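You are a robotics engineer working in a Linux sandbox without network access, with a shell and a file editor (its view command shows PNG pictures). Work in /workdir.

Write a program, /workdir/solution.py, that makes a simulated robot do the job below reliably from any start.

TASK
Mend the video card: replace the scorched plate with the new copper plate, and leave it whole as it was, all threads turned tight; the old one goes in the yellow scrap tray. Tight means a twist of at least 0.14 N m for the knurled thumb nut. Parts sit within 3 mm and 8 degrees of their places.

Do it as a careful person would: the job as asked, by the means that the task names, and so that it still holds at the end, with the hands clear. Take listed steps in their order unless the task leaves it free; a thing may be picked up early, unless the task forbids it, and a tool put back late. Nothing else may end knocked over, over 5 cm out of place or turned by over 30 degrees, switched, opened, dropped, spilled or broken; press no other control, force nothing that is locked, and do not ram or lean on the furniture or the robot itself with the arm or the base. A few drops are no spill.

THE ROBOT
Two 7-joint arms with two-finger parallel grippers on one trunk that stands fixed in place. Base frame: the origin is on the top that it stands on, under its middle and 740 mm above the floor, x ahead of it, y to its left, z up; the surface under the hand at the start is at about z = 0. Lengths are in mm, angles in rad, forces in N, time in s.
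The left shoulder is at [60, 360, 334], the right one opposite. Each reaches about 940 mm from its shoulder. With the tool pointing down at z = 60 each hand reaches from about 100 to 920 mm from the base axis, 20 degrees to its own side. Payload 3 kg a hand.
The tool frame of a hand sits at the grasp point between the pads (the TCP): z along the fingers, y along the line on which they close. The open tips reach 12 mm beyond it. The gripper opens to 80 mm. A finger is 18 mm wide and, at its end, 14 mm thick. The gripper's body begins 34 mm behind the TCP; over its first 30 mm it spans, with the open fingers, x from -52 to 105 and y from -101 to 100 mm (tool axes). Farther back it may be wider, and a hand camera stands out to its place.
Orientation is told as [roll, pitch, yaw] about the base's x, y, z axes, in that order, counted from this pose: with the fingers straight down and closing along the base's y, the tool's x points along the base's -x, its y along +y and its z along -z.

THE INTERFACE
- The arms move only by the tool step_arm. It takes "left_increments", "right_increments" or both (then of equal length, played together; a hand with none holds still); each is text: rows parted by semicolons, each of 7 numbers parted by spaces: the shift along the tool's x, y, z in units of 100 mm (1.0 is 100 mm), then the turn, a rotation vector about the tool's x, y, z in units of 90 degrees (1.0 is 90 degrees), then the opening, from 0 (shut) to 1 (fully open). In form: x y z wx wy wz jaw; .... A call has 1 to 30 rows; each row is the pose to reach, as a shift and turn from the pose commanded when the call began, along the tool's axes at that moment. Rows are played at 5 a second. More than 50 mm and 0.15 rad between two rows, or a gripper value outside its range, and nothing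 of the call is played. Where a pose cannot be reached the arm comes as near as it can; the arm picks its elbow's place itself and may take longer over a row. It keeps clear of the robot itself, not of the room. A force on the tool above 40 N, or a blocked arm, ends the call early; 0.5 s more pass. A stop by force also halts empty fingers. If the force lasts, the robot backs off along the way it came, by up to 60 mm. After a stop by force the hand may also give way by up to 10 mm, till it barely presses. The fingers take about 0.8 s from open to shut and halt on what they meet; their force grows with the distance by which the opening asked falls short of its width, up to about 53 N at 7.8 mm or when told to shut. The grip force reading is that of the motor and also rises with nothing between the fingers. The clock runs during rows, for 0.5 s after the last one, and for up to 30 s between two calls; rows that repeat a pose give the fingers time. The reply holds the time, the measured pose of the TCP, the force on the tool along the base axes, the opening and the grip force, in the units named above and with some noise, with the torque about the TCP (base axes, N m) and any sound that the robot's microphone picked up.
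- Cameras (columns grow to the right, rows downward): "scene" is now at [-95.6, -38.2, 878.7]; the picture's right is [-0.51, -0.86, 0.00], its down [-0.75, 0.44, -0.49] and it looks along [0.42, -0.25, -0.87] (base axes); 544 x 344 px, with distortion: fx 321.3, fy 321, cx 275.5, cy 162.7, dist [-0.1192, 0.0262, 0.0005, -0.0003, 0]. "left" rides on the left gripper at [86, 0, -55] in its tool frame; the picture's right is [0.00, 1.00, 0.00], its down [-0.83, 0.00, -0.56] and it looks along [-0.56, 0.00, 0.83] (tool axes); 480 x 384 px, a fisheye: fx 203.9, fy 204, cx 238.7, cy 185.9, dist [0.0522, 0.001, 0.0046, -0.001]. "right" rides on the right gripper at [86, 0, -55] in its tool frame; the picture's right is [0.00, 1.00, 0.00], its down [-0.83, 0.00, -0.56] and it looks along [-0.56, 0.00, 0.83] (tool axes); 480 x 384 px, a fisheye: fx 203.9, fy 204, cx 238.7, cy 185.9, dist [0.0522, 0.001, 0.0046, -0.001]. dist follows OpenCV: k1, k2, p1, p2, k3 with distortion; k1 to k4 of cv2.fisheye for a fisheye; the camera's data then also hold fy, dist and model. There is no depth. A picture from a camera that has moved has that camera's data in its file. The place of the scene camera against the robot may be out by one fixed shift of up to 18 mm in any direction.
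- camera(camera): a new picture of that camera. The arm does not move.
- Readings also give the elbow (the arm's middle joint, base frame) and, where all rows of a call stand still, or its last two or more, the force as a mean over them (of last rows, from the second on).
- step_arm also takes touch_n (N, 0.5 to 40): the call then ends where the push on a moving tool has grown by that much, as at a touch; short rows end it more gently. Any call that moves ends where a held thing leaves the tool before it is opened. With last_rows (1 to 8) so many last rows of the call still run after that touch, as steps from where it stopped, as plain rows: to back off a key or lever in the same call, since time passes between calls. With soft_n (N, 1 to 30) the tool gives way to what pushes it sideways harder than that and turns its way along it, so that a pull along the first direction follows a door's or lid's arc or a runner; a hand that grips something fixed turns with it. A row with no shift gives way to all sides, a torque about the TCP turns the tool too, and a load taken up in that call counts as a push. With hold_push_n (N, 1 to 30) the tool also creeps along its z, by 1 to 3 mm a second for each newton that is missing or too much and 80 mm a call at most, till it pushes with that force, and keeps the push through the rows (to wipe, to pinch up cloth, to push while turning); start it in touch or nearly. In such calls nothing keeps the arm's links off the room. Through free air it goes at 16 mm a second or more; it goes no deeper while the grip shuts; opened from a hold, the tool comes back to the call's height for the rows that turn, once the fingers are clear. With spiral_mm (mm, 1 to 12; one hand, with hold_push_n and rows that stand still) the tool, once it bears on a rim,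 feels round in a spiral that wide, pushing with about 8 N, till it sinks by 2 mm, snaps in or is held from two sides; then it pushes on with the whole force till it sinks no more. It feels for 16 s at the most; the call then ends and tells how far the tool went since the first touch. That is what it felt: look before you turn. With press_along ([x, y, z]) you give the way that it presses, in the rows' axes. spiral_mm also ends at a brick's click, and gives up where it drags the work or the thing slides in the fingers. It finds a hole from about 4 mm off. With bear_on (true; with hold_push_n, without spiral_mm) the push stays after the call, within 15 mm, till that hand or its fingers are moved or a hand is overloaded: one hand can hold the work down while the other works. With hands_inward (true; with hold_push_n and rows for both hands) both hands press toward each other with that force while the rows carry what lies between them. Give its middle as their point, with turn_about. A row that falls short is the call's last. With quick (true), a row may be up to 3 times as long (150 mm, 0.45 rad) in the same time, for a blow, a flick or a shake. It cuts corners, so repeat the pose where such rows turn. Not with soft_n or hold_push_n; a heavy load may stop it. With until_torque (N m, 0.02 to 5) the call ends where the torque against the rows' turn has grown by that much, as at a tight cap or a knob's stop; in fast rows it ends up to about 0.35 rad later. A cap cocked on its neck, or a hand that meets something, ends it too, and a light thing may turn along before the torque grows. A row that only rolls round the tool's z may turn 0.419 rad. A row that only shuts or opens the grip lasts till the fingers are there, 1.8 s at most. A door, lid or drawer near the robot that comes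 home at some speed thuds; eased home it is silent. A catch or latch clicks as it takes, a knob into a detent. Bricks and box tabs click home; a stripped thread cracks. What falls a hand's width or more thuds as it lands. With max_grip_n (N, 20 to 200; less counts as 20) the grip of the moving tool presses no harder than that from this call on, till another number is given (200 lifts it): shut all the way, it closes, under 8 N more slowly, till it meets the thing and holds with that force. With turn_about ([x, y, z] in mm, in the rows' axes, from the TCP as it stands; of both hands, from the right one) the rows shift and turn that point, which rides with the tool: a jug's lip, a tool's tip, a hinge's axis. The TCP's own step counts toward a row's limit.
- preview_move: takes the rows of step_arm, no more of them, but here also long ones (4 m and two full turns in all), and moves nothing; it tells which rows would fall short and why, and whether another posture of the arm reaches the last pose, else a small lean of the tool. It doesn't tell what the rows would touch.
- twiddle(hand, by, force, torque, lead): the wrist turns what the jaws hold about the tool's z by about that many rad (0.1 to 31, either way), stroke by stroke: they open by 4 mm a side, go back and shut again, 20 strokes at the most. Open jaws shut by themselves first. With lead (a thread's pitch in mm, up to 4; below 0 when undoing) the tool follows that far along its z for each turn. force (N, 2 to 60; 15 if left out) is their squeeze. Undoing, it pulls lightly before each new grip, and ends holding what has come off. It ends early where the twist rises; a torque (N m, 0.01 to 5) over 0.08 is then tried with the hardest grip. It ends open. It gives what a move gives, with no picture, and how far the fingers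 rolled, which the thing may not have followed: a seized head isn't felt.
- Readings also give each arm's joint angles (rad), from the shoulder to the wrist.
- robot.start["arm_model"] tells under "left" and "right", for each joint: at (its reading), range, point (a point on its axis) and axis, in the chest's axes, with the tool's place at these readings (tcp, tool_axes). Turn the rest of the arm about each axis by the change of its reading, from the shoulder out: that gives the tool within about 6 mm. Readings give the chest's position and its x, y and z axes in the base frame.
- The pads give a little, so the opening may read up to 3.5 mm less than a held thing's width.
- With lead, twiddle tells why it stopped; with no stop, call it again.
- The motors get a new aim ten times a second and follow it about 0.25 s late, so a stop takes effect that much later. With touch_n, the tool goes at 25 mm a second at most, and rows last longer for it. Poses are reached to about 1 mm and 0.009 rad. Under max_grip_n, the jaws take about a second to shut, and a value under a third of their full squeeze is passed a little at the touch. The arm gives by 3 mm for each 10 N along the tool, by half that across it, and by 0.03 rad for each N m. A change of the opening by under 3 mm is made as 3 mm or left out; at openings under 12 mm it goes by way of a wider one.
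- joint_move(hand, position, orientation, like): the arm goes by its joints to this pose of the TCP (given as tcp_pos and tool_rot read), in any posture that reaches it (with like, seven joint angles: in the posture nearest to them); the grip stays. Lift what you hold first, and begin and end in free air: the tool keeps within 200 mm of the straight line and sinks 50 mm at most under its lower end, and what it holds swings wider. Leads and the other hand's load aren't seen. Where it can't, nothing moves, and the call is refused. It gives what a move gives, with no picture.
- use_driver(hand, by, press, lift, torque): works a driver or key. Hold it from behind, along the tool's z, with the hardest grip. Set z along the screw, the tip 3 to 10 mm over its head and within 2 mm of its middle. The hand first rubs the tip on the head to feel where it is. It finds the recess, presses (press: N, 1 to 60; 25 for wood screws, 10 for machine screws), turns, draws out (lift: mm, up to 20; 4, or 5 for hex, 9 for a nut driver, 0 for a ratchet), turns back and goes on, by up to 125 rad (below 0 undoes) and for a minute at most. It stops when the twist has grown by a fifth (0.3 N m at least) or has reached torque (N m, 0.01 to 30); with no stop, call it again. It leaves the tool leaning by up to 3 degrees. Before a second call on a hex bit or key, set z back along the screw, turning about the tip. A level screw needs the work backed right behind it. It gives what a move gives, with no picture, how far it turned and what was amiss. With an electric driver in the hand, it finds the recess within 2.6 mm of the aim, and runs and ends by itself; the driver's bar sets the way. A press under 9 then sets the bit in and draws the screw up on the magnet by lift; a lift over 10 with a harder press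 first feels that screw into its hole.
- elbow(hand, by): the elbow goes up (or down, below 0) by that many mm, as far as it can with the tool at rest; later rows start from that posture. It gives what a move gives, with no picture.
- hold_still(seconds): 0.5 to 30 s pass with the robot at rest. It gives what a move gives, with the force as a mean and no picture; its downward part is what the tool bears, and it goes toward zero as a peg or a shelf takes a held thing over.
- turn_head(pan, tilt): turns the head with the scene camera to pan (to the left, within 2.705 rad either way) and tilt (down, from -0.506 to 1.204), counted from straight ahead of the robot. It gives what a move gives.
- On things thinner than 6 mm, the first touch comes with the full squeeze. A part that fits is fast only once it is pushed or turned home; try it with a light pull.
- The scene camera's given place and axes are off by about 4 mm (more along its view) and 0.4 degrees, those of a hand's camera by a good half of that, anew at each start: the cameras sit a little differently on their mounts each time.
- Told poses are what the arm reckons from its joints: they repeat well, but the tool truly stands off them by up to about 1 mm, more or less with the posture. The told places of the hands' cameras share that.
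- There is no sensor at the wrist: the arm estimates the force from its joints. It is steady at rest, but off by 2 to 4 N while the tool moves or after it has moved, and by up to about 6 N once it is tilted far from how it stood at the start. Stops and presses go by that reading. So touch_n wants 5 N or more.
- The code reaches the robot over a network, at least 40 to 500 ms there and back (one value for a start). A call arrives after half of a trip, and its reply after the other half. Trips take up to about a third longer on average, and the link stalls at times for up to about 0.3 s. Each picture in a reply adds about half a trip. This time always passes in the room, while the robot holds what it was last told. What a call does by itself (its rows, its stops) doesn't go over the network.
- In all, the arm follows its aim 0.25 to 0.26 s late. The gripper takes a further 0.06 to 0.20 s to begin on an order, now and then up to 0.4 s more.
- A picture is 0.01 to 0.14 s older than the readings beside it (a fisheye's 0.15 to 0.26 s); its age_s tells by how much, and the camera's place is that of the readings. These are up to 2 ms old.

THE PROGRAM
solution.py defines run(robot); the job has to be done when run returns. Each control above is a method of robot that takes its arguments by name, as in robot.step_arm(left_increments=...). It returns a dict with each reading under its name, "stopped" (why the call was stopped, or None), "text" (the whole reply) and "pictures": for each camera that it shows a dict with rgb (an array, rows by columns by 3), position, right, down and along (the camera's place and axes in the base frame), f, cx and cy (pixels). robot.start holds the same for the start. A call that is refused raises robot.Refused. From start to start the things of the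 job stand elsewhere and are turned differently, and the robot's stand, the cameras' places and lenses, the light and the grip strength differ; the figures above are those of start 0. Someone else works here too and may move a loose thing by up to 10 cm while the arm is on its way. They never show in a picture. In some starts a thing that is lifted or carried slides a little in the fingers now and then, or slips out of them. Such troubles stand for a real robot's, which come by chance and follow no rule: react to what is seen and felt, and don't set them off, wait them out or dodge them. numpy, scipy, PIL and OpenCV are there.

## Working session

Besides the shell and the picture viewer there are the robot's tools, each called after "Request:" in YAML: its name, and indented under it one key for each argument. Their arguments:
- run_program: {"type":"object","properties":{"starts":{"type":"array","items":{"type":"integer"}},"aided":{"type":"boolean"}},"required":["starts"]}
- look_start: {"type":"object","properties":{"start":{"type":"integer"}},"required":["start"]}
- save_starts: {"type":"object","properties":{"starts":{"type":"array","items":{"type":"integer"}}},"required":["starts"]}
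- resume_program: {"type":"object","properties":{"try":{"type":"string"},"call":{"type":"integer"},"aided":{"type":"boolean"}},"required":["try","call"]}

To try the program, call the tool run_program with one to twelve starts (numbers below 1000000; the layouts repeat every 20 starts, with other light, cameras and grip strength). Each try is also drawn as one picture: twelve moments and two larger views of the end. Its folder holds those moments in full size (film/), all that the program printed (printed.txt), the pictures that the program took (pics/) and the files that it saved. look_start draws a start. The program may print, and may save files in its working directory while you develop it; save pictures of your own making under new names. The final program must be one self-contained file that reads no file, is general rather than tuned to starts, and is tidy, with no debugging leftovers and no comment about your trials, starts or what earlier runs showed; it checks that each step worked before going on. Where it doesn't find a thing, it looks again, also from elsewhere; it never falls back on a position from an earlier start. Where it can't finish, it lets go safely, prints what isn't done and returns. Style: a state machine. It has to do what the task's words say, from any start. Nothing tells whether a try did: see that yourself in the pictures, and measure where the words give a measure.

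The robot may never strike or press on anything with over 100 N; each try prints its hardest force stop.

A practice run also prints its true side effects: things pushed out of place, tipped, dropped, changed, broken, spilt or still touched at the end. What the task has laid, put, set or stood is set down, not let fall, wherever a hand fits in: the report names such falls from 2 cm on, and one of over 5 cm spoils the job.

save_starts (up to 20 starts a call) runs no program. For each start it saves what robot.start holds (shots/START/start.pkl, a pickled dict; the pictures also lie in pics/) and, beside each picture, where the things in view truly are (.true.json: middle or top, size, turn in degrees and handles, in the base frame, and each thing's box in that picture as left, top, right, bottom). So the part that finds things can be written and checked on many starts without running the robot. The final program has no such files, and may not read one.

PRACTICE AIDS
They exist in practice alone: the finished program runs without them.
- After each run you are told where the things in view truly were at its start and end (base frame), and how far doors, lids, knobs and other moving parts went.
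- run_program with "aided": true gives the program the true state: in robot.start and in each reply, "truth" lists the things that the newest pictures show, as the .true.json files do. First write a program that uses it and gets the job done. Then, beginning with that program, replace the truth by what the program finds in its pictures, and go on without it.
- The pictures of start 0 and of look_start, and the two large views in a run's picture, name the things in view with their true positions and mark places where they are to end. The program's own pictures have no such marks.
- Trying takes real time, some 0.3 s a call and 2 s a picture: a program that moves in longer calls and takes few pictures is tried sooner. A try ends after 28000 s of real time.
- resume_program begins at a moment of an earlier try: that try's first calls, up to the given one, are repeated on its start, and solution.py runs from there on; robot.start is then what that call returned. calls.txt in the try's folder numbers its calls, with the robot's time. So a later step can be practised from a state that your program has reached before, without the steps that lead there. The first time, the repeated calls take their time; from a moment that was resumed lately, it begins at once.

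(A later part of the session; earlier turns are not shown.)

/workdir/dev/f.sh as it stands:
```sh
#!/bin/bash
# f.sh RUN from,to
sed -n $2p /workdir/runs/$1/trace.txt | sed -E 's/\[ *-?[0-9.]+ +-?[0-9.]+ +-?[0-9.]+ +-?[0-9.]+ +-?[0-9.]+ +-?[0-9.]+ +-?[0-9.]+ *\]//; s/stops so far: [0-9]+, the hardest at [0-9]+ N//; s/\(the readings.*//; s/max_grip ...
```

```bash
cd /workdir && cat src/50_vision.py
```

```text
# ----------------------------------------------------------------------------- seeing

HAND_CAMERA = np.array([86.0, 0.0, -55.0])


class View:
    """A picture with its camera's model. A hand's view also knows the tool's pose and the opening.

    Its value is the brightness as a multiple of the picture's usual one.
    """

    def __init__(self, picture, lens_shift=np.zeros(6), tool=None, width=80.0, white=np.ones(3)):
        self.told = level(*picture['position'])
        axes = np.array([picture['right'], picture['down'], picture['along']], float).T
        self.told[:3, :3] = Rotation.from_matrix(axes).as_matrix()
        self.focal = np.array([picture['f'], picture.get('fy', picture['f'])], float)
        self.centre = np.array([picture['cx'], picture['cy']], float)
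        self.dist = np.array(picture['dist'], float)
        self.fisheye = picture['model'] == 'fisheye'
        self.tool, self.width = tool, width
        self.rgb = cv2.GaussianBlur(np.asarray(picture['rgb'] / white, np.float32), (0, 0), 0.7)
        self.hue, self.saturation, value = cv2.split(cv2.cvtColor(self.rgb, cv2.COLOR_RGB2HSV))
        self.value = value / np.median(value[value > 25])
        self.correct(lens_shift)

    def correct(self, lens_shift):
        self.camera = self.told @ pose(lens_shift[:3], lens_shift[3:])
        self.eye = self.camera[:3, 3]

    def bend(self, radius):
        """The lens's factor on an angle from the axis (fisheye) or on its tangent."""
        terms = self.dist if self.fisheye else self.dist[[0, 1, 4]]
        return 1 + sum(k * radius ** (2 * i + 2) for i, k in enumerate(terms))

    def project(self, points):
        local = (np.asarray(points, float) - self.eye) @ self.camera[:3, :3]
        sideways = norm(local[..., :2], axis=-1, keepdims=True) + 1e-9
        angle = np.arctan2(sideways, local[..., 2:])
        radius = angle if self.fisheye else np.tan(np.minimum(angle, 1.0))
        return local[..., :2] / sideways * radius * self.bend(radius) * self.focal + self.centre

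    def on_plane(self, pixels, z):
        flat = (np.asarray(pixels, float) - self.centre) / self.focal
        radius = bent = norm(flat, axis=-1, keepdims=True) + 1e-9
        for _ in range(10):
            radius = bent / self.bend(radius)
        angle = radius if self.fisheye else np.arctan(radius)
        ray = np.concatenate([flat / bent * np.sin(angle), np.cos(angle)], -1) @ self.camera[:3, :3].T
        return self.eye + ray * (self.eye[2] - z) / np.maximum(-ray[..., 2:], 0.02)

    def shows(self, points):
        """Which points lie in the picture and are not hidden by the camera's own hand."""
        pixels = self.project(points)
        shown = ((pixels > 3) & (pixels < np.array(self.rgb.shape[1::-1]) - 4)).all(-1)
        if self.tool is None:
            return shown
        shown &= norm(pixels - self.centre, axis=-1) < 228
        ray = carry(inv(self.tool), points) - HAND_CAMERA
        shown &= ray[..., 2] > -0.37 * ray[..., 0]
        for x in (11, 0, -11):
            share = (x - HAND_CAMERA[0]) / np.minimum(ray[..., 0], -1e-6)
            y, z = np.abs(share * ray[..., 1]) - self.width / 2, HAND_CAMERA[2] + share * ray[..., 2]
            shown &= ~((share < 1.05) & (z < 15) & (y > -3) & (y < 26 - 0.6 * z))
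        return shown

    def sample(self, image, pixels):
        grid = np.asarray(pixels, np.float32).reshape(-1, 2)
        rows = np.resize(grid, (len(grid) // 1024 + 1, 1024, 2))
        values = cv2.remap(np.asarray(image, np.float32), rows, None, cv2.INTER_LINEAR, borderMode=cv2.BORDER_REPLICATE)
        return values.reshape(-1, *image.shape[2:])[:len(grid)].reshape(np.shape(pixels)[:-1] + image.shape[2:])


def white_of(picture):
    """A hand camera's colour cast, from the white body of the hand at the bottom of its picture."""
    body = np.median(picture['rgb'][-40:-10, 150:330].reshape(-1, 3), 0) + 1.0
    return body / body.mean()


def colour_at(views, colour, points):
    """For each view and point: 1 where it has the colour, 0 where not, nan where it isn't shown."""
    return np.array([np.where(view.shows(points), view.sample(colour(view), view.project(points)), np.nan)
                     for view in views])


def mean_of(values, axis=None, least=1):
    """The mean of what is known, and 0 where too little is."""
    known = np.isfinite(values).sum(axis)
    return np.where(known >= least, np.nansum(values, axis) / np.maximum(known, 1), 0.0)


def hue_within(view, middle, spread):
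    return np.abs(wrap(view.hue - middle, 360)) < spread


def red(view):
    return hue_within(view, 2, 12) & (view.saturation > 0.36) & (view.value > 0.3)


def copper(view):
    return hue_within(view, 23, 8) & (view.saturation > 0.46) & (view.value > 0.55)


def brown(view):
    return hue_within(view, 22, 18) & (view.saturation > 0.15) & (view.value < 0.95)


def yellow(view):
    return hue_within(view, 42, 9) & (view.saturation > 0.6) & (view.value > 0.3)


def blue(view):
    return hue_within(view, 204, 20) & (view.saturation > 0.28) & (view.value > 0.2)


def deep_blue(view):
    return hue_within(view, 219, 14) & (view.saturation > 0.36) & (view.value > 0.3)


def wood(view):
    return hue_within(view, 39, 9) & (np.abs(view.saturation - 0.44) < 0.16) & (view.value > 0.6)


def pink(view):
    return hue_within(view, 337, 27) & (np.abs(view.saturation - 0.2) < 0.1) & (view.value > 0.6)


def bare(view):
    return blue(view) | wood(view)


def pale(view):
    return (view.saturation < 0.22) & (view.value > 0.6)


def paper(view):
    return (view.saturation < 0.27) * np.clip(view.value / 0.7, 0, 1) ** 2


def redness(view):
    return view.rgb[..., 0] - view.rgb[..., 1]


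def warmth(view):
    return view.rgb[..., 0] - view.rgb[..., 2]


def yellowness(view):
    return (view.rgb[..., 0] + view.rgb[..., 1]) / 2 - 2 * view.rgb[..., 2]


def whiteness(view):
    return view.rgb.min(-1)


def darkness(view):
    return -view.rgb.max(-1)


def any_colour(view):
    return view.rgb


def rectangle(length, width, spacing):
    """Points round a rectangle, its corners left out, with their outward normals."""
    rim = []
    for normal, reach, span in (((1, 0), length, width), ((-1, 0), length, width),
                                ((0, 1), width, length), ((0, -1), width, length)):
        for along in np.linspace(-span / 2, span / 2, round(span / spacing) + 2)[1:-1]:
            rim.append((normal[0] * reach / 2 + normal[1] * along, normal[1] * reach / 2 + normal[0] * along, *normal))
    return np.array(rim)


def circle(x, radius, count, outward=1):
    angles = (np.arange(count) + 0.5) * 2 * math.pi / count
    cos, sin = np.cos(angles), np.sin(angles)
    return np.stack([x + radius * cos, radius * sin, outward * cos, outward * sin], -1)


def wall(rim, top, foot):
    """Rows (x, y, normal x, normal y, top, foot) of an upright wall; facing the camera, it ends at its foot."""
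    return np.column_stack([rim, np.tile([top, foot], (len(rim), 1))])


def walls_outline(walls, face):
    """The outline of a thing made of upright walls under a top of some size.

    An outline is a function of where the eye is. It gives points (nan if hidden), outward normals and tangents.
    """
    normals = np.column_stack([walls[:, 2:4], np.zeros(len(walls))])

    def outline(eye):
        facing = ((eye[:2] - walls[:, :2]) * walls[:, 2:4]).sum(-1) > 0
        points = np.column_stack([walls[:, :2], np.where(facing, walls[:, 5], walls[:, 4])])
        at_top = points + (eye - points) * (points[:, 2:] / (points[:, 2:] - eye[2]))
        points[(points[:, 2] < 0) & (np.abs(at_top[:, :2]) < np.array(face) / 2).all(-1)] = np.nan
        return points, normals, np.cross(normals, (0, 0, 1))

    return outline


def outline_seen(kind, place, view):
    """The points, normals and tangents of what a view shows of a thing's outline; None if that is too little."""
    points, normals, tangents = kind.outline(carry(inv(place), view.eye))
    shown = view.shows(carry(place, np.nan_to_num(points))) & ~np.isnan(points[:, 2])
    return (points[shown], normals[shown], tangents[shown]) if shown.mean() >= 0.2 else None


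def find_edges(view, image, place, points, normals, tangents, reach):
    """Where a grey image falls off across an outline, or a coloured one changes: pixels, normals and strengths."""
    pixels = view.project(carry(place, points))
    along = view.project(carry(place, points + 0.1 * tangents)) - pixels
    across = along[:, ::-1] * (1, -1) / (norm(along, axis=-1, keepdims=True) + 1e-9)
    outward = view.project(carry(place, points + 0.1 * normals)) - pixels
    across *= np.where((across * outward).sum(-1, keepdims=True) < 0, -1, 1)
    width = np.clip(reach * view.focal[0] / norm(carry(place, points) - view.eye, axis=-1), 2, 30)[:, None]
    steps = np.arange(-math.ceil(width.max()) - 1.5, math.ceil(width.max()) + 2, 0.5)
    line = pixels[:, None] + steps[:, None] * across[:, None]
    profile = sum(view.sample(image, line + side * across[:, None, ::-1] * (1, -1)) for side in (-1, 0, 1)) / 3
    fall, steps = profile[:, :-4] - profile[:, 4:], steps[2:-2]
    if fall.ndim == 3:
        fall = norm(fall, axis=-1) / 2
    best = np.clip((fall * np.exp(-(steps / width) ** 2 / 2) * (np.abs(steps) <= width)).argmax(1), 1, len(steps) - 2)
    before, peak, after = (fall[np.arange(len(best)), best + i] for i in (-1, 0, 1))
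    offset = steps[best] + 0.5 * np.clip((after - before) / np.maximum(4 * peak - 2 * before - 2 * after, 1e-3), -1, 1)
    return pixels + offset[:, None] * across, across, peak


LYING_FLAT = (30, 30, 1e-3, 1e-5, 1e-5, 0.5)
LEVEL_ANYWHERE = (30, 30, 30, 1e-5, 1e-5, 0.5)
ANY_POSE = (30, 30, 30, 0.3, 0.3, 0.5)
LENS_SPREAD = (3, 3, 3, 0.001, 0.001, 0.001)


def fit_outline(views, kind, channel, start, spread=LYING_FLAT, reach=8.0, frame=None, calibrate=False):
    """Moves a thing's outline onto the edges in views. Gives its pose and the share of it that lies on edges.

    The spread tells how freely it shifts and turns, in its own frame or in the given one.
    With calibrate, the views' camera is corrected as well, and the correction is given third.
    """
    images = [channel(view) for view in views]
    spread = np.array(tuple(spread) + (LENS_SPREAD if calibrate else ()), float)
    change, frame = np.zeros(len(spread)), start if frame is None else frame

    def placed(values):
        for view in views if calibrate else ():
            view.correct(values[6:])
        return frame @ pose(values[:3], values[3:6]) @ inv(frame) @ start

    def misses(values):
        trial = placed(values)
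        return np.concatenate([((view.project(carry(trial, points)) - pixels) * across).sum(-1)
                               for view, points, pixels, across, _ in found])

    for window in (reach, reach, reach / 2, reach / 4, 1.0, 0.7):
        place, found = placed(change), []
        for view, image in zip(views, images):
            seen = outline_seen(kind, place, view)
            if seen is not None:
                found.append((view, seen[0], *find_edges(view, image, place, *seen, window)))
        if not found:
            return place, 0.0, change[6:]
        strength = np.concatenate([item[4] for item in found])
        trust = np.clip(strength / max(12.0, 0.6 * np.median(strength)), 0, 1) ** 2
        miss = misses(change)
        slope = np.stack([misses(change + 1e-4 * unit) - miss for unit in np.eye(len(change))], -1) / 1e-4 * spread
        step = np.zeros(len(change))
        for scale in np.geomspace(max(0.6, window), 0.6, 6):
            weight = trust / (1 + ((miss + slope @ step) / scale) ** 2) ** 2 / scale ** 2
            weighted = slope.T * weight
            step = -np.linalg.solve(weighted @ slope + np.eye(len(step)), weighted @ miss + change / spread)
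        change = change + step * spread
    scales = [view.focal[0] / norm(carry(place, points) - view.eye, axis=-1) for view, points, *_ in found]
    on_edges = (np.abs(misses(change)) < np.maximum(1.0, 0.35 * np.concatenate(scales))) & (trust > 0.2)
    return placed(change), float(on_edges.mean()), change[6:]
```

```bash
cd /workdir && cat src/55_things.py
```

```text
# ----------------------------------------------------------------------------- the things of the job

STUD_SPACING = 86.0
BOARD_TOP = 12.0
STUD_TOP = 65.5
SHROUD_TOP = 52.0
FAN_TOP = 48.0
SEAT_TOP = 20.0
NUT_TOP = 76.0
NUT_LOOSE_TOP = 81.0
NUT_AXIS_DEPTH = 9.75
HOLDER_TOP = 19.0
TRAY_FLOOR = 4.0
LEAFLET_WIDTH = 420.0
LEAFLET_LEAN = 0.47
CLEAR_FIT = 0.85
LEANS = tuple(pose(turn=turn) for turn in ((0, 0, 0), (0.3, 0, 0), (-0.3, 0, 0), (0, 0.2, 0), (0, -0.2, 0)))
# (x, y, top, length, width) of the card's base, lugs, board, edge connector, pocket and clamps.
CARD_PIECES = ((0, 0, 5, 226, 92), (0, 0, 9, 268, 24), (0, 0, 12, 202, 70), (-23, -38, 12, 88, 8), (0, 0, 17, 46, 46),
               (70, 38, 16, 18, 15), (70, -38, 16, 18, 15), (-70, 38, 16, 18, 15))


def shroud_walls():
    rim = rectangle(160, 58, 4)
    sides, ends = rim[rim[:, 2] == 0], rim[(rim[:, 2] != 0) & (np.abs(rim[:, 1]) > 11)]
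    fans = [wall(circle(x, 22.6, 32, -1), 0, np.nan) for x in (-33, 33)]
    return np.vstack([wall(sides, 0, -10.5), wall(ends, 0, np.nan), *fans])


def sink_walls():
    """Its two eyes and their necks, the fins next to the fans, its sides, and the fans' hubs and screws."""
    ring, neck, block = circle(86, 8, 24), rectangle(158, 13.6, 2), rectangle(125.8, 58, 4)
    fin = block[block[:, 2] > 0] * (1, 1, -1, 1)
    screws = [circle(33 + x, 1.9, 4) + (0, y, 0, 0) for x in (-21.6, 21.6) for y in (-21.6, 21.6)]
    eye = np.vstack([ring[ring[:, 0] > 82], circle(86, 3.1, 12, -1), neck[(neck[:, 0] > 73) & (neck[:, 2] == 0)]])
    end = np.vstack([wall(eye, -25, -25), wall(fin, -12, -12), wall(np.vstack([circle(33, 8.1, 12), *screws]), 0, 0)])
    return np.vstack([end, end * (-1, 1, -1, 1, 1, 1), wall(block[block[:, 2] == 0][::3], -8, -28)])


def lying_nut_outline(eye):
    """The rims, the hole and the flanks of a nut with its axis along x, as far as it doesn't hide them itself."""
    eye = eye + (0, 0, NUT_AXIS_DEPTH)
    towards, distance = math.atan2(eye[2], eye[1]), math.hypot(eye[1], eye[2])
    rows = []
    for x, radius, count in ((9, 9.9, 24), (-9, 9.9, 24), (-15, 6.6, 16), (9, 2.6, 8), (-15, 2.6, 8)):
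        edge_on = abs(eye[0] - x) < 0.3 * distance
        rows += [(x, radius, angle, np.sign(x)) for angle in np.arange(count) * 2 * math.pi / count
                 if not edge_on or radius * math.cos(angle) > 3]
    for radius, xs in ((9.9, range(-8, 9, 2)), (6.6, (-14, -12.5, -11))):
        rows += [(x, radius, side * math.acos(min(1.0, radius / distance)), 0) for x in xs for side in (-1, 1)]
    x, radius, angle, end = np.array(rows).T
    cos, sin = np.cos(angle + towards), np.sin(angle + towards)
    points = np.stack([x, radius * cos, radius * sin], -1)
    rays = points + np.linspace(1, 28, 14)[:, None, None] * (eye - points) / norm(eye - points, axis=-1, keepdims=True)
    girth = 9.6 * (np.abs(rays[..., 0]) < 8.8) + 6.3 * (np.abs(rays[..., 0] + 11.8) < 3)
    seen = (norm(rays[..., 1:], axis=-1) >= girth).all(0)
    normals, tangents = np.stack([end, cos, sin], -1), np.stack([end == 0, -sin * end, cos * end], -1)
    return points[seen] - (0, 0, NUT_AXIS_DEPTH), normals[seen], tangents[seen]


def unrolled(place):
    """A lying nut's pose turned about its axis, so that its top is up."""
    axis = place @ level(0, 0, -NUT_AXIS_DEPTH)
    return level(*axis[:3, 3], yaw_of(axis)) @ pose(turn=(0, -math.asin(axis[2, 0]), 0)) @ level(0, 0, NUT_AXIS_DEPTH)


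def grip_pose(yaw, depth, along, pitch):
    """The tool in a part's frame, with its camera's side raised by pitch and its tips so deep under the top."""
    tip = 12 * math.cos(pitch) + 9 * abs(math.sin(pitch))
    return level(0, 0, 0, yaw) @ level(along, 0, tip - depth) @ FINGERS_DOWN @ pose(turn=(0, pitch, 0))


@dataclasses.dataclass(eq=False)
class Kind:
    """A kind of thing, how it looks and how it is gripped. A thing's pose is that of the middle of its top."""

    size: tuple
    period: float  # the turn that leaves it the same, 0 if any does
    face: tuple  # the size of its top
    colour: object
    outline: object  # a function of the eye, or rows of walls
    channels: tuple  # images in which its outline may show
    patches: tuple = ()  # (x, length, width) of what has its colour, if not the whole top
    pieces: tuple = None  # as a box has them
    tries: int = 2  # of fitting the outline, from guesses a little apart
    sure: float = 0.45  # the least share of the outline that must show
    rests: tuple = LEANS  # ways in which it may lie on something uneven, from a pose that fits roughly
    blur: float = 0.0  # what one view can't tell of its place
    lean: float = 0.75  # how far it may lean while it is carried
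    opening: float = 80.0
    holds: tuple = ()  # (cost, depth, shift along it, pitch) of its grips
    spares: tuple = ()  # (frame, width, holds) of grips that will only do to lay it aside

    def __post_init__(self):
        yaws = sorted({*self.same_looks().round(6), round(math.pi, 6)})
        self.grips = [(cost, grip_pose(yaw, *hold)) for cost, *hold in self.holds for yaw in yaws]
        self.spare_grips, self.spare_widths = [], {}
        for (frame, width, holds), yaw in itertools.product(self.spares, yaws):
            for cost, *hold in holds:
                grip = frame @ grip_pose(yaw, *hold)
                self.spare_grips.append((cost, grip))
                self.spare_widths[id(grip)] = width
        if not callable(self.outline):
            self.outline = walls_outline(self.outline, self.face)
        self.patches = self.patches or ((0, *self.face),)
        self.is_long = self.size[0] > 2 * self.size[1]
        self.depth = max((hold[1] for hold in self.holds), default=0.0)
        spans = (np.linspace(-side, side, 2 + side // 20) / 2 for side in self.size[:2])
        self.underside = grid(*spans, -self.size[2]).reshape(-1, 3)
        self.body = np.vstack([self.underside * (1, 1, share) for share in (0, 0.5, 1)])

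    def width_in(self, grip):
        return self.spare_widths.get(id(grip), self.size[1])

    def same_looks(self):
        return np.arange(0, 2 * math.pi - 0.01, self.period or math.pi / 6)

    def fit(self, views, guess, spread=LYING_FLAT, frame=None):
        """The pose near a guess that fits the views, and how sure it is that this thing lies there."""
        spread = tuple(spread[:5]) + (spread[5] if self.period else 1e-5,)
        axes, chance, best = guess if frame is None else frame, np.random.default_rng(0), (guess, 0.0)
        face = np.array([grid(*(np.linspace(-side, side, 8) / 2 for side in size)) + (x, 0, 0)
                         for x, *size in self.patches])
        for attempt, channel in zip(range(self.tries), itertools.cycle(self.channels)):
            nudge = chance.normal(0, np.minimum(spread, (3, 3, 4, 0.03, 0.03, 0.04))) * (attempt >= len(self.channels))
            start = axes @ pose(nudge[:3], nudge[3:]) @ inv(axes) @ guess
            place, quality, _ = fit_outline(views, self, channel, start, spread, 7.0, frame)
            if frame is None:
                quality *= min(1.0, float(mean_of(colour_at(views, self.colour, carry(place, face)), least=8)) / 0.45)
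            if quality > best[1] + 0.03:
                best = place, quality
            if quality > CLEAR_FIT:
                break
        return best

    def fit_held(self, view, guess):
        """The same for a thing between the pads, where it can do little but sink and, if it is long, tip.

        From straight above its sinking doesn't show.
        """
        ray = guess[:3, 3] - view.eye
        spread = (1.2, 1, 0.1 + 10 * (1 - ray[2] ** 2 / (ray @ ray)), 0.005, 0.3 if self.is_long else 0.005, 0.01)
        return self.fit([view], guess, spread, level(*view.tool[:3, 3], yaw_of(view.tool)))

    def guesses(self, views, near, z, reach, count=4):
        """Poses at a height round a point where the thing's colour shows in about its shape."""
        step = max(2.0, self.face[1] / 12)
        offsets = np.arange(-reach - self.face[0], reach + self.face[0], step)
        points = grid(near[0] + offsets, near[1] + offsets, z)
        seen = mean_of(colour_at(views, self.colour, points), 0).astype(np.float32)
        half = math.ceil(0.75 * self.face[0] / step) + 3
        patch = grid(*[np.arange(-half, half + 1) * step] * 2)
        yaws, scores = np.arange(0, max(self.period, 0.1), 0.13), []
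        for yaw in yaws:
            turned = carry(level(0, 0, 0, -yaw), patch)[..., :2]
            beyond = np.min([(np.abs(turned - (x, 0)) - np.array(size) / 2).max(-1) for x, *size in self.patches], 0)
            inside, round_it = beyond < 0, (beyond > step) & (beyond < 4 * step)
            kernel = inside / inside.sum() - round_it / round_it.sum()
            scores.append(cv2.filter2D(seen, -1, kernel.astype(np.float32)))
        score = np.max(scores, 0) * (norm(points[..., :2] - near[:2], axis=-1) < reach)
        for _ in range(count):
            cell = np.unravel_index(score.argmax(), score.shape)
            if score[cell] < 0.12:
                return
            yaw = yaws[np.argmax([layer[cell] for layer in scores])]
            for turn in np.arange(8) * math.pi / 4 if self.period > math.pi else (0,):
                yield level(*points[cell], yaw + turn)
            score[norm(points - points[cell], axis=-1) < 0.7 * self.face[0]] = 0

    def find(self, views, near, z, reach, spread=LYING_FLAT):
        """The pose of the thing within reach of a point, or None."""
        fits = [self.fit(views, guess, spread) for guess in self.guesses(views, near, z, reach)]
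        place, quality = max(fits, key=lambda fit: fit[1], default=(None, 0.0))
        return place if quality > self.sure else None


NUT_WALLS = np.vstack([wall(circle(0, 9.9, 24), 0, 0), wall(circle(0, 2.6, 8, -1), 0, 0)])
PLATE_WALLS = np.vstack([wall(rectangle(40, 40, 3), 0, 0), wall(rectangle(40, 40, 3), np.nan, -6)])
PLATE_HOLDS = ((0, 4.5, 0, 0.0), (5, 4.5, 0, 0.2), (10, 4.5, 0, 0.4), (14, 4.5, 0, 0.5), (17, 4.5, 0, 0.58),
               (19, 4.5, 0, 0.65), (21, 4.5, 0, 0.72), (18, 3, 8, 0.3), (18, 3, -8, -0.3), (20, 3, 8, 0.45),
               (22, 3, 8, 0.58), (24, 3, 12, 0.52), (25, 3, 12, 0.62))
SHROUD = Kind((188, 58, 29), math.pi, (160, 58), red, shroud_walls(), (redness,),
              pieces=((0, 0, 0, 160, 58, 29), (0, 0, 0, 188, 16, 29)),
              holds=((0, 11, 0, 0.0), (6, 11, 15, 0.0), (8, 11, 0, 0.15), (9, 11, 25, 0.15), (12, 11, 38, 0.2),
                     (16, 11, 52, 0.25), (18, 11, 52, 0.4), (10, 7, 0, 0.0), (22, 11, 68, 0.2)),
              spares=((np.eye(4), 16, ((28, 11, 91, 0.0), (30, 11, 92.5, 0.2))),))
SINK = Kind((188, 58, 28), math.pi, (118, 52), deep_blue, sink_walls(), (any_colour, whiteness),
            patches=((-33, 11, 11), (33, 11, 11)), tries=24, sure=0.55, lean=0.35,
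            pieces=((0, 0, 0, 118, 52, 8), (0, 0, -8, 126, 58, 20), (0, 0, -25, 188, 16, 3)),
            holds=((0, 24, 0, 0.15), (3, 24, 12, 0.2), (7, 24, 24, 0.25), (13, 24, 36, 0.3), (16, 24, 42, 0.2),
                   (19, 24, 48, 0.2), (24, 24, 53, 0.2), (9, 20, 0, 0.1), (14, 15, 0, 0.0), (24, 15, 22, 0.1)))
NUT = Kind((20, 20, 24), 0, (17, 17), pale, NUT_WALLS, (whiteness, any_colour), tries=12, sure=0.6, blur=2.5,
           opening=38.0, holds=((0, 20, 0, 0.0), (5, 20, 0, -0.12), (9, 20, 0, 0.25), (13, 10, 0, 0.0)))
# A lying nut's pose is that of the top of its knob. A slanting grip lets the hand stand it up on its stud.
LYING_NUT = Kind((30, 20, 19), 2 * math.pi, (18, 12), pale, lying_nut_outline, (any_colour, whiteness),
                 pieces=((-3, 0, 0, 24, 20, 19),), sure=0.55, lean=1.9, opening=38.0,
                 rests=tuple(level(0, 0, 0, yaw) @ pose(turn=(0, pitch, 0))
                             for yaw in (0, math.pi) for pitch in (0, 0.35, -0.35)),
                 holds=((0, 17, 2.5, 0.72), (2, 17, 2.5, 0.62), (6, 17, -1.5, -0.42), (10, 17, 1, 0.3),
                        (14, 17, 0, 0.0), (7, 13, 2.5, 0.72), (12, 13, -1.5, -0.42), (16, 12, 0, 0.0)),
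                 spares=[(level(-3 * math.sin(turn), 0, 0, turn), width, ((cost, 16, 0, 0.0), (cost + 6, 12, 0, 0.0)))
                         for turn, width, cost in zip(np.arange(1, 8) * math.pi / 8, (26, 29, 29, 24, 29, 29, 26),
                                                      (24, 30, 26, 18, 26, 30, 24))])
KNOB_IN_NUT = pose((0, 0, -9), (0, -math.pi / 2, 0)) @ level(0, 0, NUT_AXIS_DEPTH)
NEW_PLATE = Kind((40, 40, 6), math.pi / 2, (40, 40), copper, PLATE_WALLS, (any_colour, warmth), tries=8,
                 opening=51.0, holds=PLATE_HOLDS)
OLD_PLATE = Kind((40, 40, 6), math.pi / 2, (40, 40), brown, wall(rectangle(40, 40, 3), 0, np.nan), (warmth, darkness),
                 blur=2.0, opening=51.0, holds=PLATE_HOLDS)
TRAY = Kind((104, 104, 24), math.pi / 2, (104, 104), yellow, wall(rectangle(104, 104, 8), 0, -24), (yellowness,),
            pieces=((0, 0, -20, 104, 104, 4), (50, 0, 0, 4, 104, 24), (-50, 0, 0, 4, 104, 24),
                    (0, 50, 0, 104, 4, 24), (0, -50, 0, 104, 4, 24)))


class Part:
    """A loose thing: where it is, where it was at first, and how far it has been dealt with."""

    def __init__(self, name, kind, room):
        self.name, self.kind, self.room = name, kind, room
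        self.place = self.home = None
        self.fitted = self.tight = False

    def put(self, place):
        self.place = place
        self.room.low[self.name] = Box(place, self.kind.size, self.kind.pieces)

    def begin_at(self, place):
        self.home = place
        self.put(place)

    def is_at(self, place, within):
        return norm(self.place[:3, 3] - place[:3, 3]) < within

    def is_parked(self):
        return self.place[2, 3] < self.kind.size[2] + 4


def red_patches(view):
    """Where a view shows large red patches on a blue ground, the likeliest first."""
    count, labels = cv2.connectedComponents(cv2.dilate(red(view).astype(np.uint8), np.ones((3, 3))))
    found = []
    for label in range(1, count):
        pixels = np.argwhere(labels == label)[:, ::-1]
        middle = view.on_plane(pixels.mean(0), SHROUD_TOP)
        if len(pixels) > 25 and norm(middle[:2]) < 900:
            ground = mean_of(colour_at([view], blue, middle * (1, 1, 0) + grid(*[np.linspace(-130, 130, 14)] * 2)))
            found.append((len(pixels) * (float(ground) + 0.02), middle))
    return [middle for _, middle in sorted(found, key=lambda item: -item[0])]


def find_leaflet(views, card):
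    """The pose of the middle of the leaflet's lower edge, with y pointing behind it, or None.

    Seen from the front it is a pale band of known width with the coloured table before and beside it.
    """
    step, half = 5.0, LEAFLET_WIDTH / 2
    offsets = np.arange(-600, 600, step)
    x, y = np.moveaxis(grid(np.arange(-56, 57) * step, np.arange(-8, 9) * step)[..., :2], -1, 0)
    band = (np.abs(x) < half) & (y > 0) & (y < 30)
    before = (np.abs(x) < half) & (y < 0) & (y > -30)
    beside = (np.abs(x) > half + 12) & (np.abs(y - 5) < 20)
    ground = grid(offsets, offsets)
    seen = mean_of(colour_at(views, paper, carry(card, ground)), 0).astype(np.float32)
    best, best_score = None, 0.45
    for yaw in np.arange(-0.7, 0.7, 0.02):
        cells = (carry(level(0, 0, 0, yaw), ground)[..., :2] - offsets[0]) / step
        turned = cv2.remap(seen, cells.astype(np.float32), None, cv2.INTER_LINEAR)
        inside, *outside = (cv2.filter2D(turned, -1, (part / part.sum()).astype(np.float32))
                            for part in (band, before, beside & (x < 0), beside & (x > 0)))
        score = inside - outside[0] - 0.25 * (outside[1] + outside[2])
        score *= (np.abs(ground[..., 0]) < 250) & (np.abs(ground[..., 1] - 210) < 160)
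        cell = np.unravel_index(score.argmax(), score.shape)
        if score[cell] > best_score:
            best, best_score = card @ level(0, 0, 0, yaw) @ level(*ground[cell]), score[cell]
    return best


def leaflet_solids(edge):
    face = edge @ pose(turn=(-LEAFLET_LEAN, 0, 0)) @ level(0, 10, 300)
    return [Box(face, (LEAFLET_WIDTH + 30, 20, 300)), Box(edge @ level(0, 170, 268), (LEAFLET_WIDTH + 30, 70, 268))]


def holder_solid(views, plate):
    """The copper plate lies on one of two posts on a pink board."""
    far_half = grid(np.linspace(0, 65, 8), np.linspace(-28, 28, 7), -8)
    ways = [at_height(plate, 13) @ level(0, 0, 0, yaw) @ level(39, 0) for yaw in NEW_PLATE.same_looks()]
    holder = max(ways, key=lambda way: mean_of(colour_at(views, pink, carry(way, far_half))))
    return Box(holder, (150, 70, 13), ((0, 0, -8, 150, 70, 5), (-39, 0, 0, 24, 24, 13), (39, 0, 0, 24, 24, 13)))


def card_solids(card):
    pieces = [(x, y, top - 18, length, width, top) for x, y, top, length, width in CARD_PIECES]
    solids = {'board': Box(card @ level(0, 0, 18), (262, 86, 18), pieces),
              'bracket': Box(card @ level(-101, 0, 28), (4, 76, 28))}
    for end in (-1, 1):
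        solids[f'stud {end}'] = Box(card @ level(end * STUD_SPACING, 0, STUD_TOP), (8, 8, STUD_TOP))
    return solids
```

```bash
cd /workdir && grep -n "calibrated\|SHROUD [0-9]\|== " runs/040_start113/trace.txt | head -30 | cut -c1-200; dev/f.sh 040_start113 612,641 230; grep -h "calibrated" runs/039_start113/trace.txt runs/0*_start13/trace.txt | cut -c1-200
```

```text
1:== SURVEY None right t0
31:  calibrated [ 246.21 -377.22   52.      0.     -0.     90.2 ] [-0.09  0.31  5.83 -0.43  0.05  0.02]
61:  calibrated False [-0.09  0.31  5.83 -0.43  0.05  0.02]
63:== RECOVER None right t70
64:== SURVEY None right t70
99:  calibrated [ 245.55 -375.99   52.     -0.     -0.     90.34] [-0.02  1.44  4.45 -0.37 -0.06 -0.05]
126:  calibrated [ 244.82 -377.77   52.      0.     -0.    -89.82] [-0.52  2.24  4.47  0.69  1.68 -0.64]
127:== UNDO_NUT first nut right t167
194:== PARK_NUT first nut right t311
205:== UNDO_NUT second nut right t332
286:== PARK_NUT second nut right t569
295:== PARK_COOLER shroud right t584
302:  fit SHROUD 1 [ 243.77 -378.7    52.     -0.     -0.    -90.26] q0.88 moved [ 0.77 -0.94 -0.    0.   -0.   -0.44]
309:  fit SHROUD 1 [ 244.16 -378.74  104.62    0.1     0.12  -90.  ] q0.99 moved [ 0.64  0.36 -0.96 -0.01  0.03  0.3 ]
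318:  fit SHROUD 1 [ 243.84 -764.17   29.     -0.      0.    150.95] q0.75 moved [ 3.47 -2.16 -0.    0.    0.    0.45]
319:== PARK_COOLER heat sink right t620
352:== SCRAP_OLD_PLATE scorched plate right t673
383:== RECOVER scorched plate right t715
460:== SCRAP_OLD_PLATE scorched plate right t768
491:== RECOVER scorched plate right t806
553:== SCRAP_OLD_PLATE scorched plate right t852
585:== FIT_NEW_PLATE copper plate right t890
603:== RECOVER copper plate right t911
612:== FIT_NEW_PLATE copper plate right t922
642:== RECOVER copper plate right t970
651:== FIT_NEW_PLATE copper plate right t984
684:== RECOVER copper plate right t1030
693:== FIT_NEW_PLATE copper plate right t1044
721:== RECOVER copper plate right t1081
730:== FIT_NEW_PLATE copper plate right t1095
== FIT_NEW_PLATE copper plate right t922
 plans 122 2.6s slack 24.3
 #480 t927 r joint_move [253.3, -620.0, 115.2] [-0.005, 0.581, -0.524] F [1.5, 2.1, -0.9] Mz 0.12 w 51.3 dev 0.06 
 #482 t929 r rows6 [253.0, -619.5, 44.8] [0.002, 0.578, -0.518] F [0.1, 3.0, -0.3] Mz 0.03 w 51.3 
 #483 picture 55 copper [244.0, -617.0, 3.0] y-120.0 t0
 fit NEW_PLATE 1 [ 246.09 -616.71 6. -0. -0. 60.25] q0.71 moved [-0.6 -0.78 0. -0. -0. 0.07]
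 #484 t930 r rows1 [253.1, -620.4, 32.7] [0.001, 0.58, -0.518] F [0.1, 3.7, -1.6] Mz 0.17 w 51.3 
 #485 t932 r rows6 {'touch_n': 7} [253.1, -620.9, 18.3] [0.002, 0.578, -0.519] F [0.1, 3.4, 1.1] Mz 0.01 w 51.3 
 #486 t934 r rows3 {'g': 20} [253.1, -620.8, 18.3] [0.002, 0.578, -0.519] F [0.0, 3.4, 1.3] Mz 0.01 w 39.7 
 #487 t935 r rows3 {'g': 200} [253.1, -620.9, 18.3] [0.002, 0.578, -0.519] F [-0.2, 3.2, 1.3] Mz 0.0 w 39.1 
 #488 t937 r rows9 {'touch_n': 14, 'g': 200} [252.8, -620.1, 56.7] [0.002, 0.578, -0.519] F [1.8, 3.6, -2.5] Mz 0.03 w 39.1 
 #489 picture 56 copper [245.0, -615.0, 41.0] y-119.0 t0
 fit NEW_PLATE 1 [ 245.88 -614.98 45.94 -0.09 -0. 60.54] q0.85 moved [ 0.99 0.39 1.54 -0.08 0.14 0.34]
 slide 1.62 [ 0.12 0. 14.76 108.47 108.47 32.25]
 plans 3 0.1s slack 22.8
 #491 t942 r rows19 [252.4, -377.6, 76.3] [0.003, 0.583, 0.005] F [1.3, 1.5, -1.7] Mz 0.07 w 39.1 
 #492 picture 57 copper [243.0, -377.0, 62.0] y-90.0 t0
 fit NEW_PLATE 1 [ 244.83 -376.48 65.8 0.27 0.04 90.33] q0.80 moved [ 1.11 -0.65 1.76 -0.09 -0.01 0.13]
 slide 1.91 [ 0.12 0. 14.76 108.47 108.47 32.25]
 #493 t945 r rows7 {'touch_n': 7} [252.9, -377.5, 39.4] [0.002, 0.583, 0.004] F [2.2, 4.3, -0.6] Mz 0.29 w 39.1 
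 #494 t946 r rows3 [252.9, -378.5, 39.4] [-0.002, 0.574, 0.002] F [0.2, 2.7, -0.7] Mz 0.2 w 39.1 
 #495 t948 r rows3 [252.6, -377.4, 39.0] [-0.002, 0.574, 0.002] F [0.5, 1.6, -0.3] Mz -0.04 w 39.1 
 #496 t949 r rows3 [253.0, -377.8, 39.2] [-0.002, 0.574, 0.002] F [0.0, 3.4, -0.4] Mz 0.15 w 39.1 
 #497 t951 r rows7 {'touch_n': 5.0} [253.2, -377.4, 34.8] [0.0, 0.574, 0.002] F [-1.3, 3.3, 1.1] Mz 0.07 w 39.1 stopped in row 5 (right hand): TOUCH
 #498 t968 r rows3 {'hold_push_n': 5.0, 'spiral_mm': 3} [250.9, -381.1, 35.8] [0.0, 0.578, -0.045] F [-0.2, 2.7, -1.1] Mz 0.06 w 39.1 the right tool went since the first touch: [-2.4, -3.5, 1.1]
 #499 t970 r rows6 {'touch_n': 14, 'g': 200} [250.6, -381.0, 56.1] [0.0, 0.578, -0.026] F [0.1, 3.0, -2.7] Mz 0.0 w 39.1 
 #500 picture 58 copper [241.0, -380.0, 42.0] y-91.0 t1
 fit NEW_PLATE 1 [ 243.23 -380.13 45.35 -0.04 -0.09 88.39] q0.75 moved [ 0.68 -0.77 1.55 -0.09 -0.03 -0.12]
 slide 1.76 [ 0.12 0. 14.76 108.47 108.47 32.25]
PRINT Trouble at "fit the copper plate": the copper plate does not go into its place.
  calibrated [ 246.17 -377.36   52.      0.     -0.     90.18] [-0.15  0.25  5.79 -0.43  0.04  0.04]
  calibrated False [-0.15  0.25  5.79 -0.43  0.04  0.04]
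  calibrated [ 245.59 -375.8    52.     -0.     -0.     90.31] [-0.05  1.49  4.68 -0.31 -0.07 -0.05]
  calibrated [ 244.94 -377.87   52.      0.     -0.    -89.79] [-0.71  2.2   4.61  0.64  2.24 -0.37]
  calibrated [ 245.9  -379.49   52.      0.     -0.    -90.07] [ 0.98 -0.1  -3.05 -5.6  -2.36 -0.24]
  calibrated [ 245.97 -379.57   52.      0.     -0.     89.93] [ 0.51 -0.06 -2.21 -2.2  -0.54 -0.56]
  calibrated [ 245.94 -379.64   52.      0.     -0.    -90.09] [ 0.86  0.48 -3.26 -2.45 -1.84 -0.12]
  calibrated [ 245.94 -379.33   52.      0.     -0.     90.  ] [ 0.38 -0.71 -1.49 -3.18 -0.33 -0.36]
  calibrated [ 245.73 -379.61   52.      0.      0.    -90.1 ] [ 0.72  0.52 -3.37 -1.9  -1.85  0.19]
  calibrated [ 245.48 -379.93   52.      0.     -0.    -89.79] [ 1.01  0.72  0.52 -3.36  7.41  3.86]
  calibrated [ 245.94 -379.28   52.     -0.     -0.     90.02] [ 0.54 -1.14 -1.81 -4.56 -0.55 -0.65]
  calibrated [ 245.86 -379.3    52.      0.     -0.     89.99] [ 0.23  0.23 -1.41 -0.37  0.    0.  ]
  calibrated [ 245.73 -379.83   52.      0.     -0.    -90.06] [ 0.67  0.48 -3.57 -1.66 -1.09 -0.61]
```

```bash
cd /workdir && cat dev/rl.py; grep -n "picture" runs/040_start113/trace.txt | head -19 | cut -c1-60; dev/f.sh 040_start113 1,126 140 | grep -B1 picture | grep -v picture | grep -v "^--" | cut -c1-100; python3 dev/rl.py 040_start113 "[5,6,7,8,14,15,16,17]" 1 4
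```

```text
exec(open('/workdir/dev/vlib.py').read())
def views(run):
    out=[]; W={}
    for l in pickle.load(open(f'/workdir/runs/{run}/log.pkl','rb')):
        if l['cam']!='scene' and l['tool'][2,3]>250: W.setdefault(l['cam'],[]).append(white_of(l['pic']))
        v=View(l['pic'],np.zeros(6) if l['shift'] is None else l['shift'],l['tool'],l['width'] or 80,l['white'] if l.get('white') is not None else np.median(W.get(l['cam'],[np.ones(3)]),0)); v.raw=l['pic']['rgb']; v.truth=l['truth']; v.state=l['state']; v.n=l['n']; out.append(v)
    return out
def tagged(v,i,sc=1):
    im=cv2.resize(v.raw[:,:,::-1],None,fx=sc,fy=sc,interpolation=cv2.INTER_CUBIC); cv2.putText(im,'%d %s'%(i,v.state),(5,20),0,0.6,(0,255,255),1); return im
if __name__=='__main__' and len(sys.argv)>2 and sys.argv[0].endswith('rl.py'):
    V=views(sys.argv[1]); idx=eval(sys.argv[2]); sc=float(sys.argv[3]) if len(sys.argv)>3 else 1
    sheet([tagged(V[i],i,sc) for i in idx],int(sys.argv[4]) if len(sys.argv)>4 else 4)
4:   #3 picture 0 
17:   #16 picture 1 
21:   #20 picture 2 
26:   #25 picture 3 
30:   #29 picture 4 
51:   #41 picture 5 
54:   #44 picture 6 
57:   #47 picture 7 
60:   #50 picture 8 
66:   #52 picture 9 
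86:   #72 picture 10 
90:   #76 picture 11 
94:   #80 picture 12 
98:   #84 picture 13 
115:   #94 picture 14 
118:   #97 picture 15 
122:   #101 picture 16 
125:   #104 picture 17 
132:   #109 picture 18 nut [245.0, -294.0, 64.0] y-90.0 t0; 
 #2 t2 l rows3 [592.3, -101.4, 344.7] [0.0, 0.0, 0.0] F [1.5, -0.4, 0.8] Mz -0.19 w 80.0 
 #15 t21 r rows3 [271.6, -339.9, 325.3] [-0.002, -0.002, -0.993] F [2.2, 1.2, 1.8] Mz 0.07 w 80.0 
 #19 t26 r rows3 [271.8, -340.5, 325.0] [0.004, -0.002, -2.344] F [1.4, 0.9, 1.1] Mz 0.03 w 80.0 
 #24 t34 r rows3 [271.7, -340.6, 325.1] [-0.004, 0.0, 0.354] F [1.3, 1.8, 0.2] Mz 0.1 w 80.0 
 #28 t40 r rows3 [271.7, -341.1, 325.7] [-0.002, 0.0, 1.703] F [1.0, 3.1, 1.8] Mz 0.12 w 80.0 
 #40 t58 r rows3 [286.3, -376.9, 120.2] [0.0, 0.0, 1.703] F [1.9, 0.7, 1.3] Mz 0.07 w 80.0 
 #43 t62 r rows3 [286.6, -377.4, 120.1] [0.0, -0.002, 3.051] F [1.0, 1.9, 0.2] Mz 0.19 w 80.0 
 #46 t66 r rows3 [286.4, -377.0, 120.3] [-0.002, 0.002, -1.881] F [2.6, 2.9, -1.3] Mz 0.11 w 80.0 
 #49 t70 r rows3 [286.2, -377.2, 120.1] [0.0, 0.005, -0.534] F [1.2, 2.5, -0.8] Mz 0.06 w 80.0 
 #51 t72 r rows11 [292.7, -377.8, 166.6] [-0.002, 0.0, -0.533] F [1.0, 2.0, -0.2] Mz 0.14 w 80.0 
 #71 t121 r rows3 [273.5, -401.8, 324.8] [-0.002, 0.0, -0.532] F [2.7, 1.3, 1.6] Mz 0.1 w 80.0 
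 #75 t126 r rows3 [273.3, -401.5, 324.9] [0.0, 0.002, 0.815] F [1.2, 2.1, 0.2] Mz 0.12 w 80.0 
 #79 t132 r rows3 [273.2, -401.5, 324.9] [0.0, 0.0, 2.166] F [1.0, 2.0, 1.5] Mz 0.05 w 80.0 
 #83 t137 r rows3 [273.1, -401.5, 324.6] [0.005, 0.0, -2.766] F [0.4, 1.6, 0.6] Mz 0.22 w 80.0 
 #93 t152 r rows3 [285.6, -375.7, 120.4] [0.003, 0.0, -2.763] F [2.7, 1.5, 0.6] Mz 0.02 w 80.0 
 #96 t156 r rows3 [285.0, -375.9, 120.1] [0.002, 0.002, -1.412] F [1.3, 1.4, 0.2] Mz 0.16 w 80.0 
 #100 t163 r rows3 [285.4, -375.8, 120.3] [0.003, 0.0, 2.171] F [3.1, 1.7, -0.4] Mz -0.02 w 80.0 
 #103 t167 r rows3 [285.0, -375.9, 120.1] [-0.002, 0.0, 0.819] F [1.1, 2.8, 1.0] Mz 0.1 w 80.0 
```

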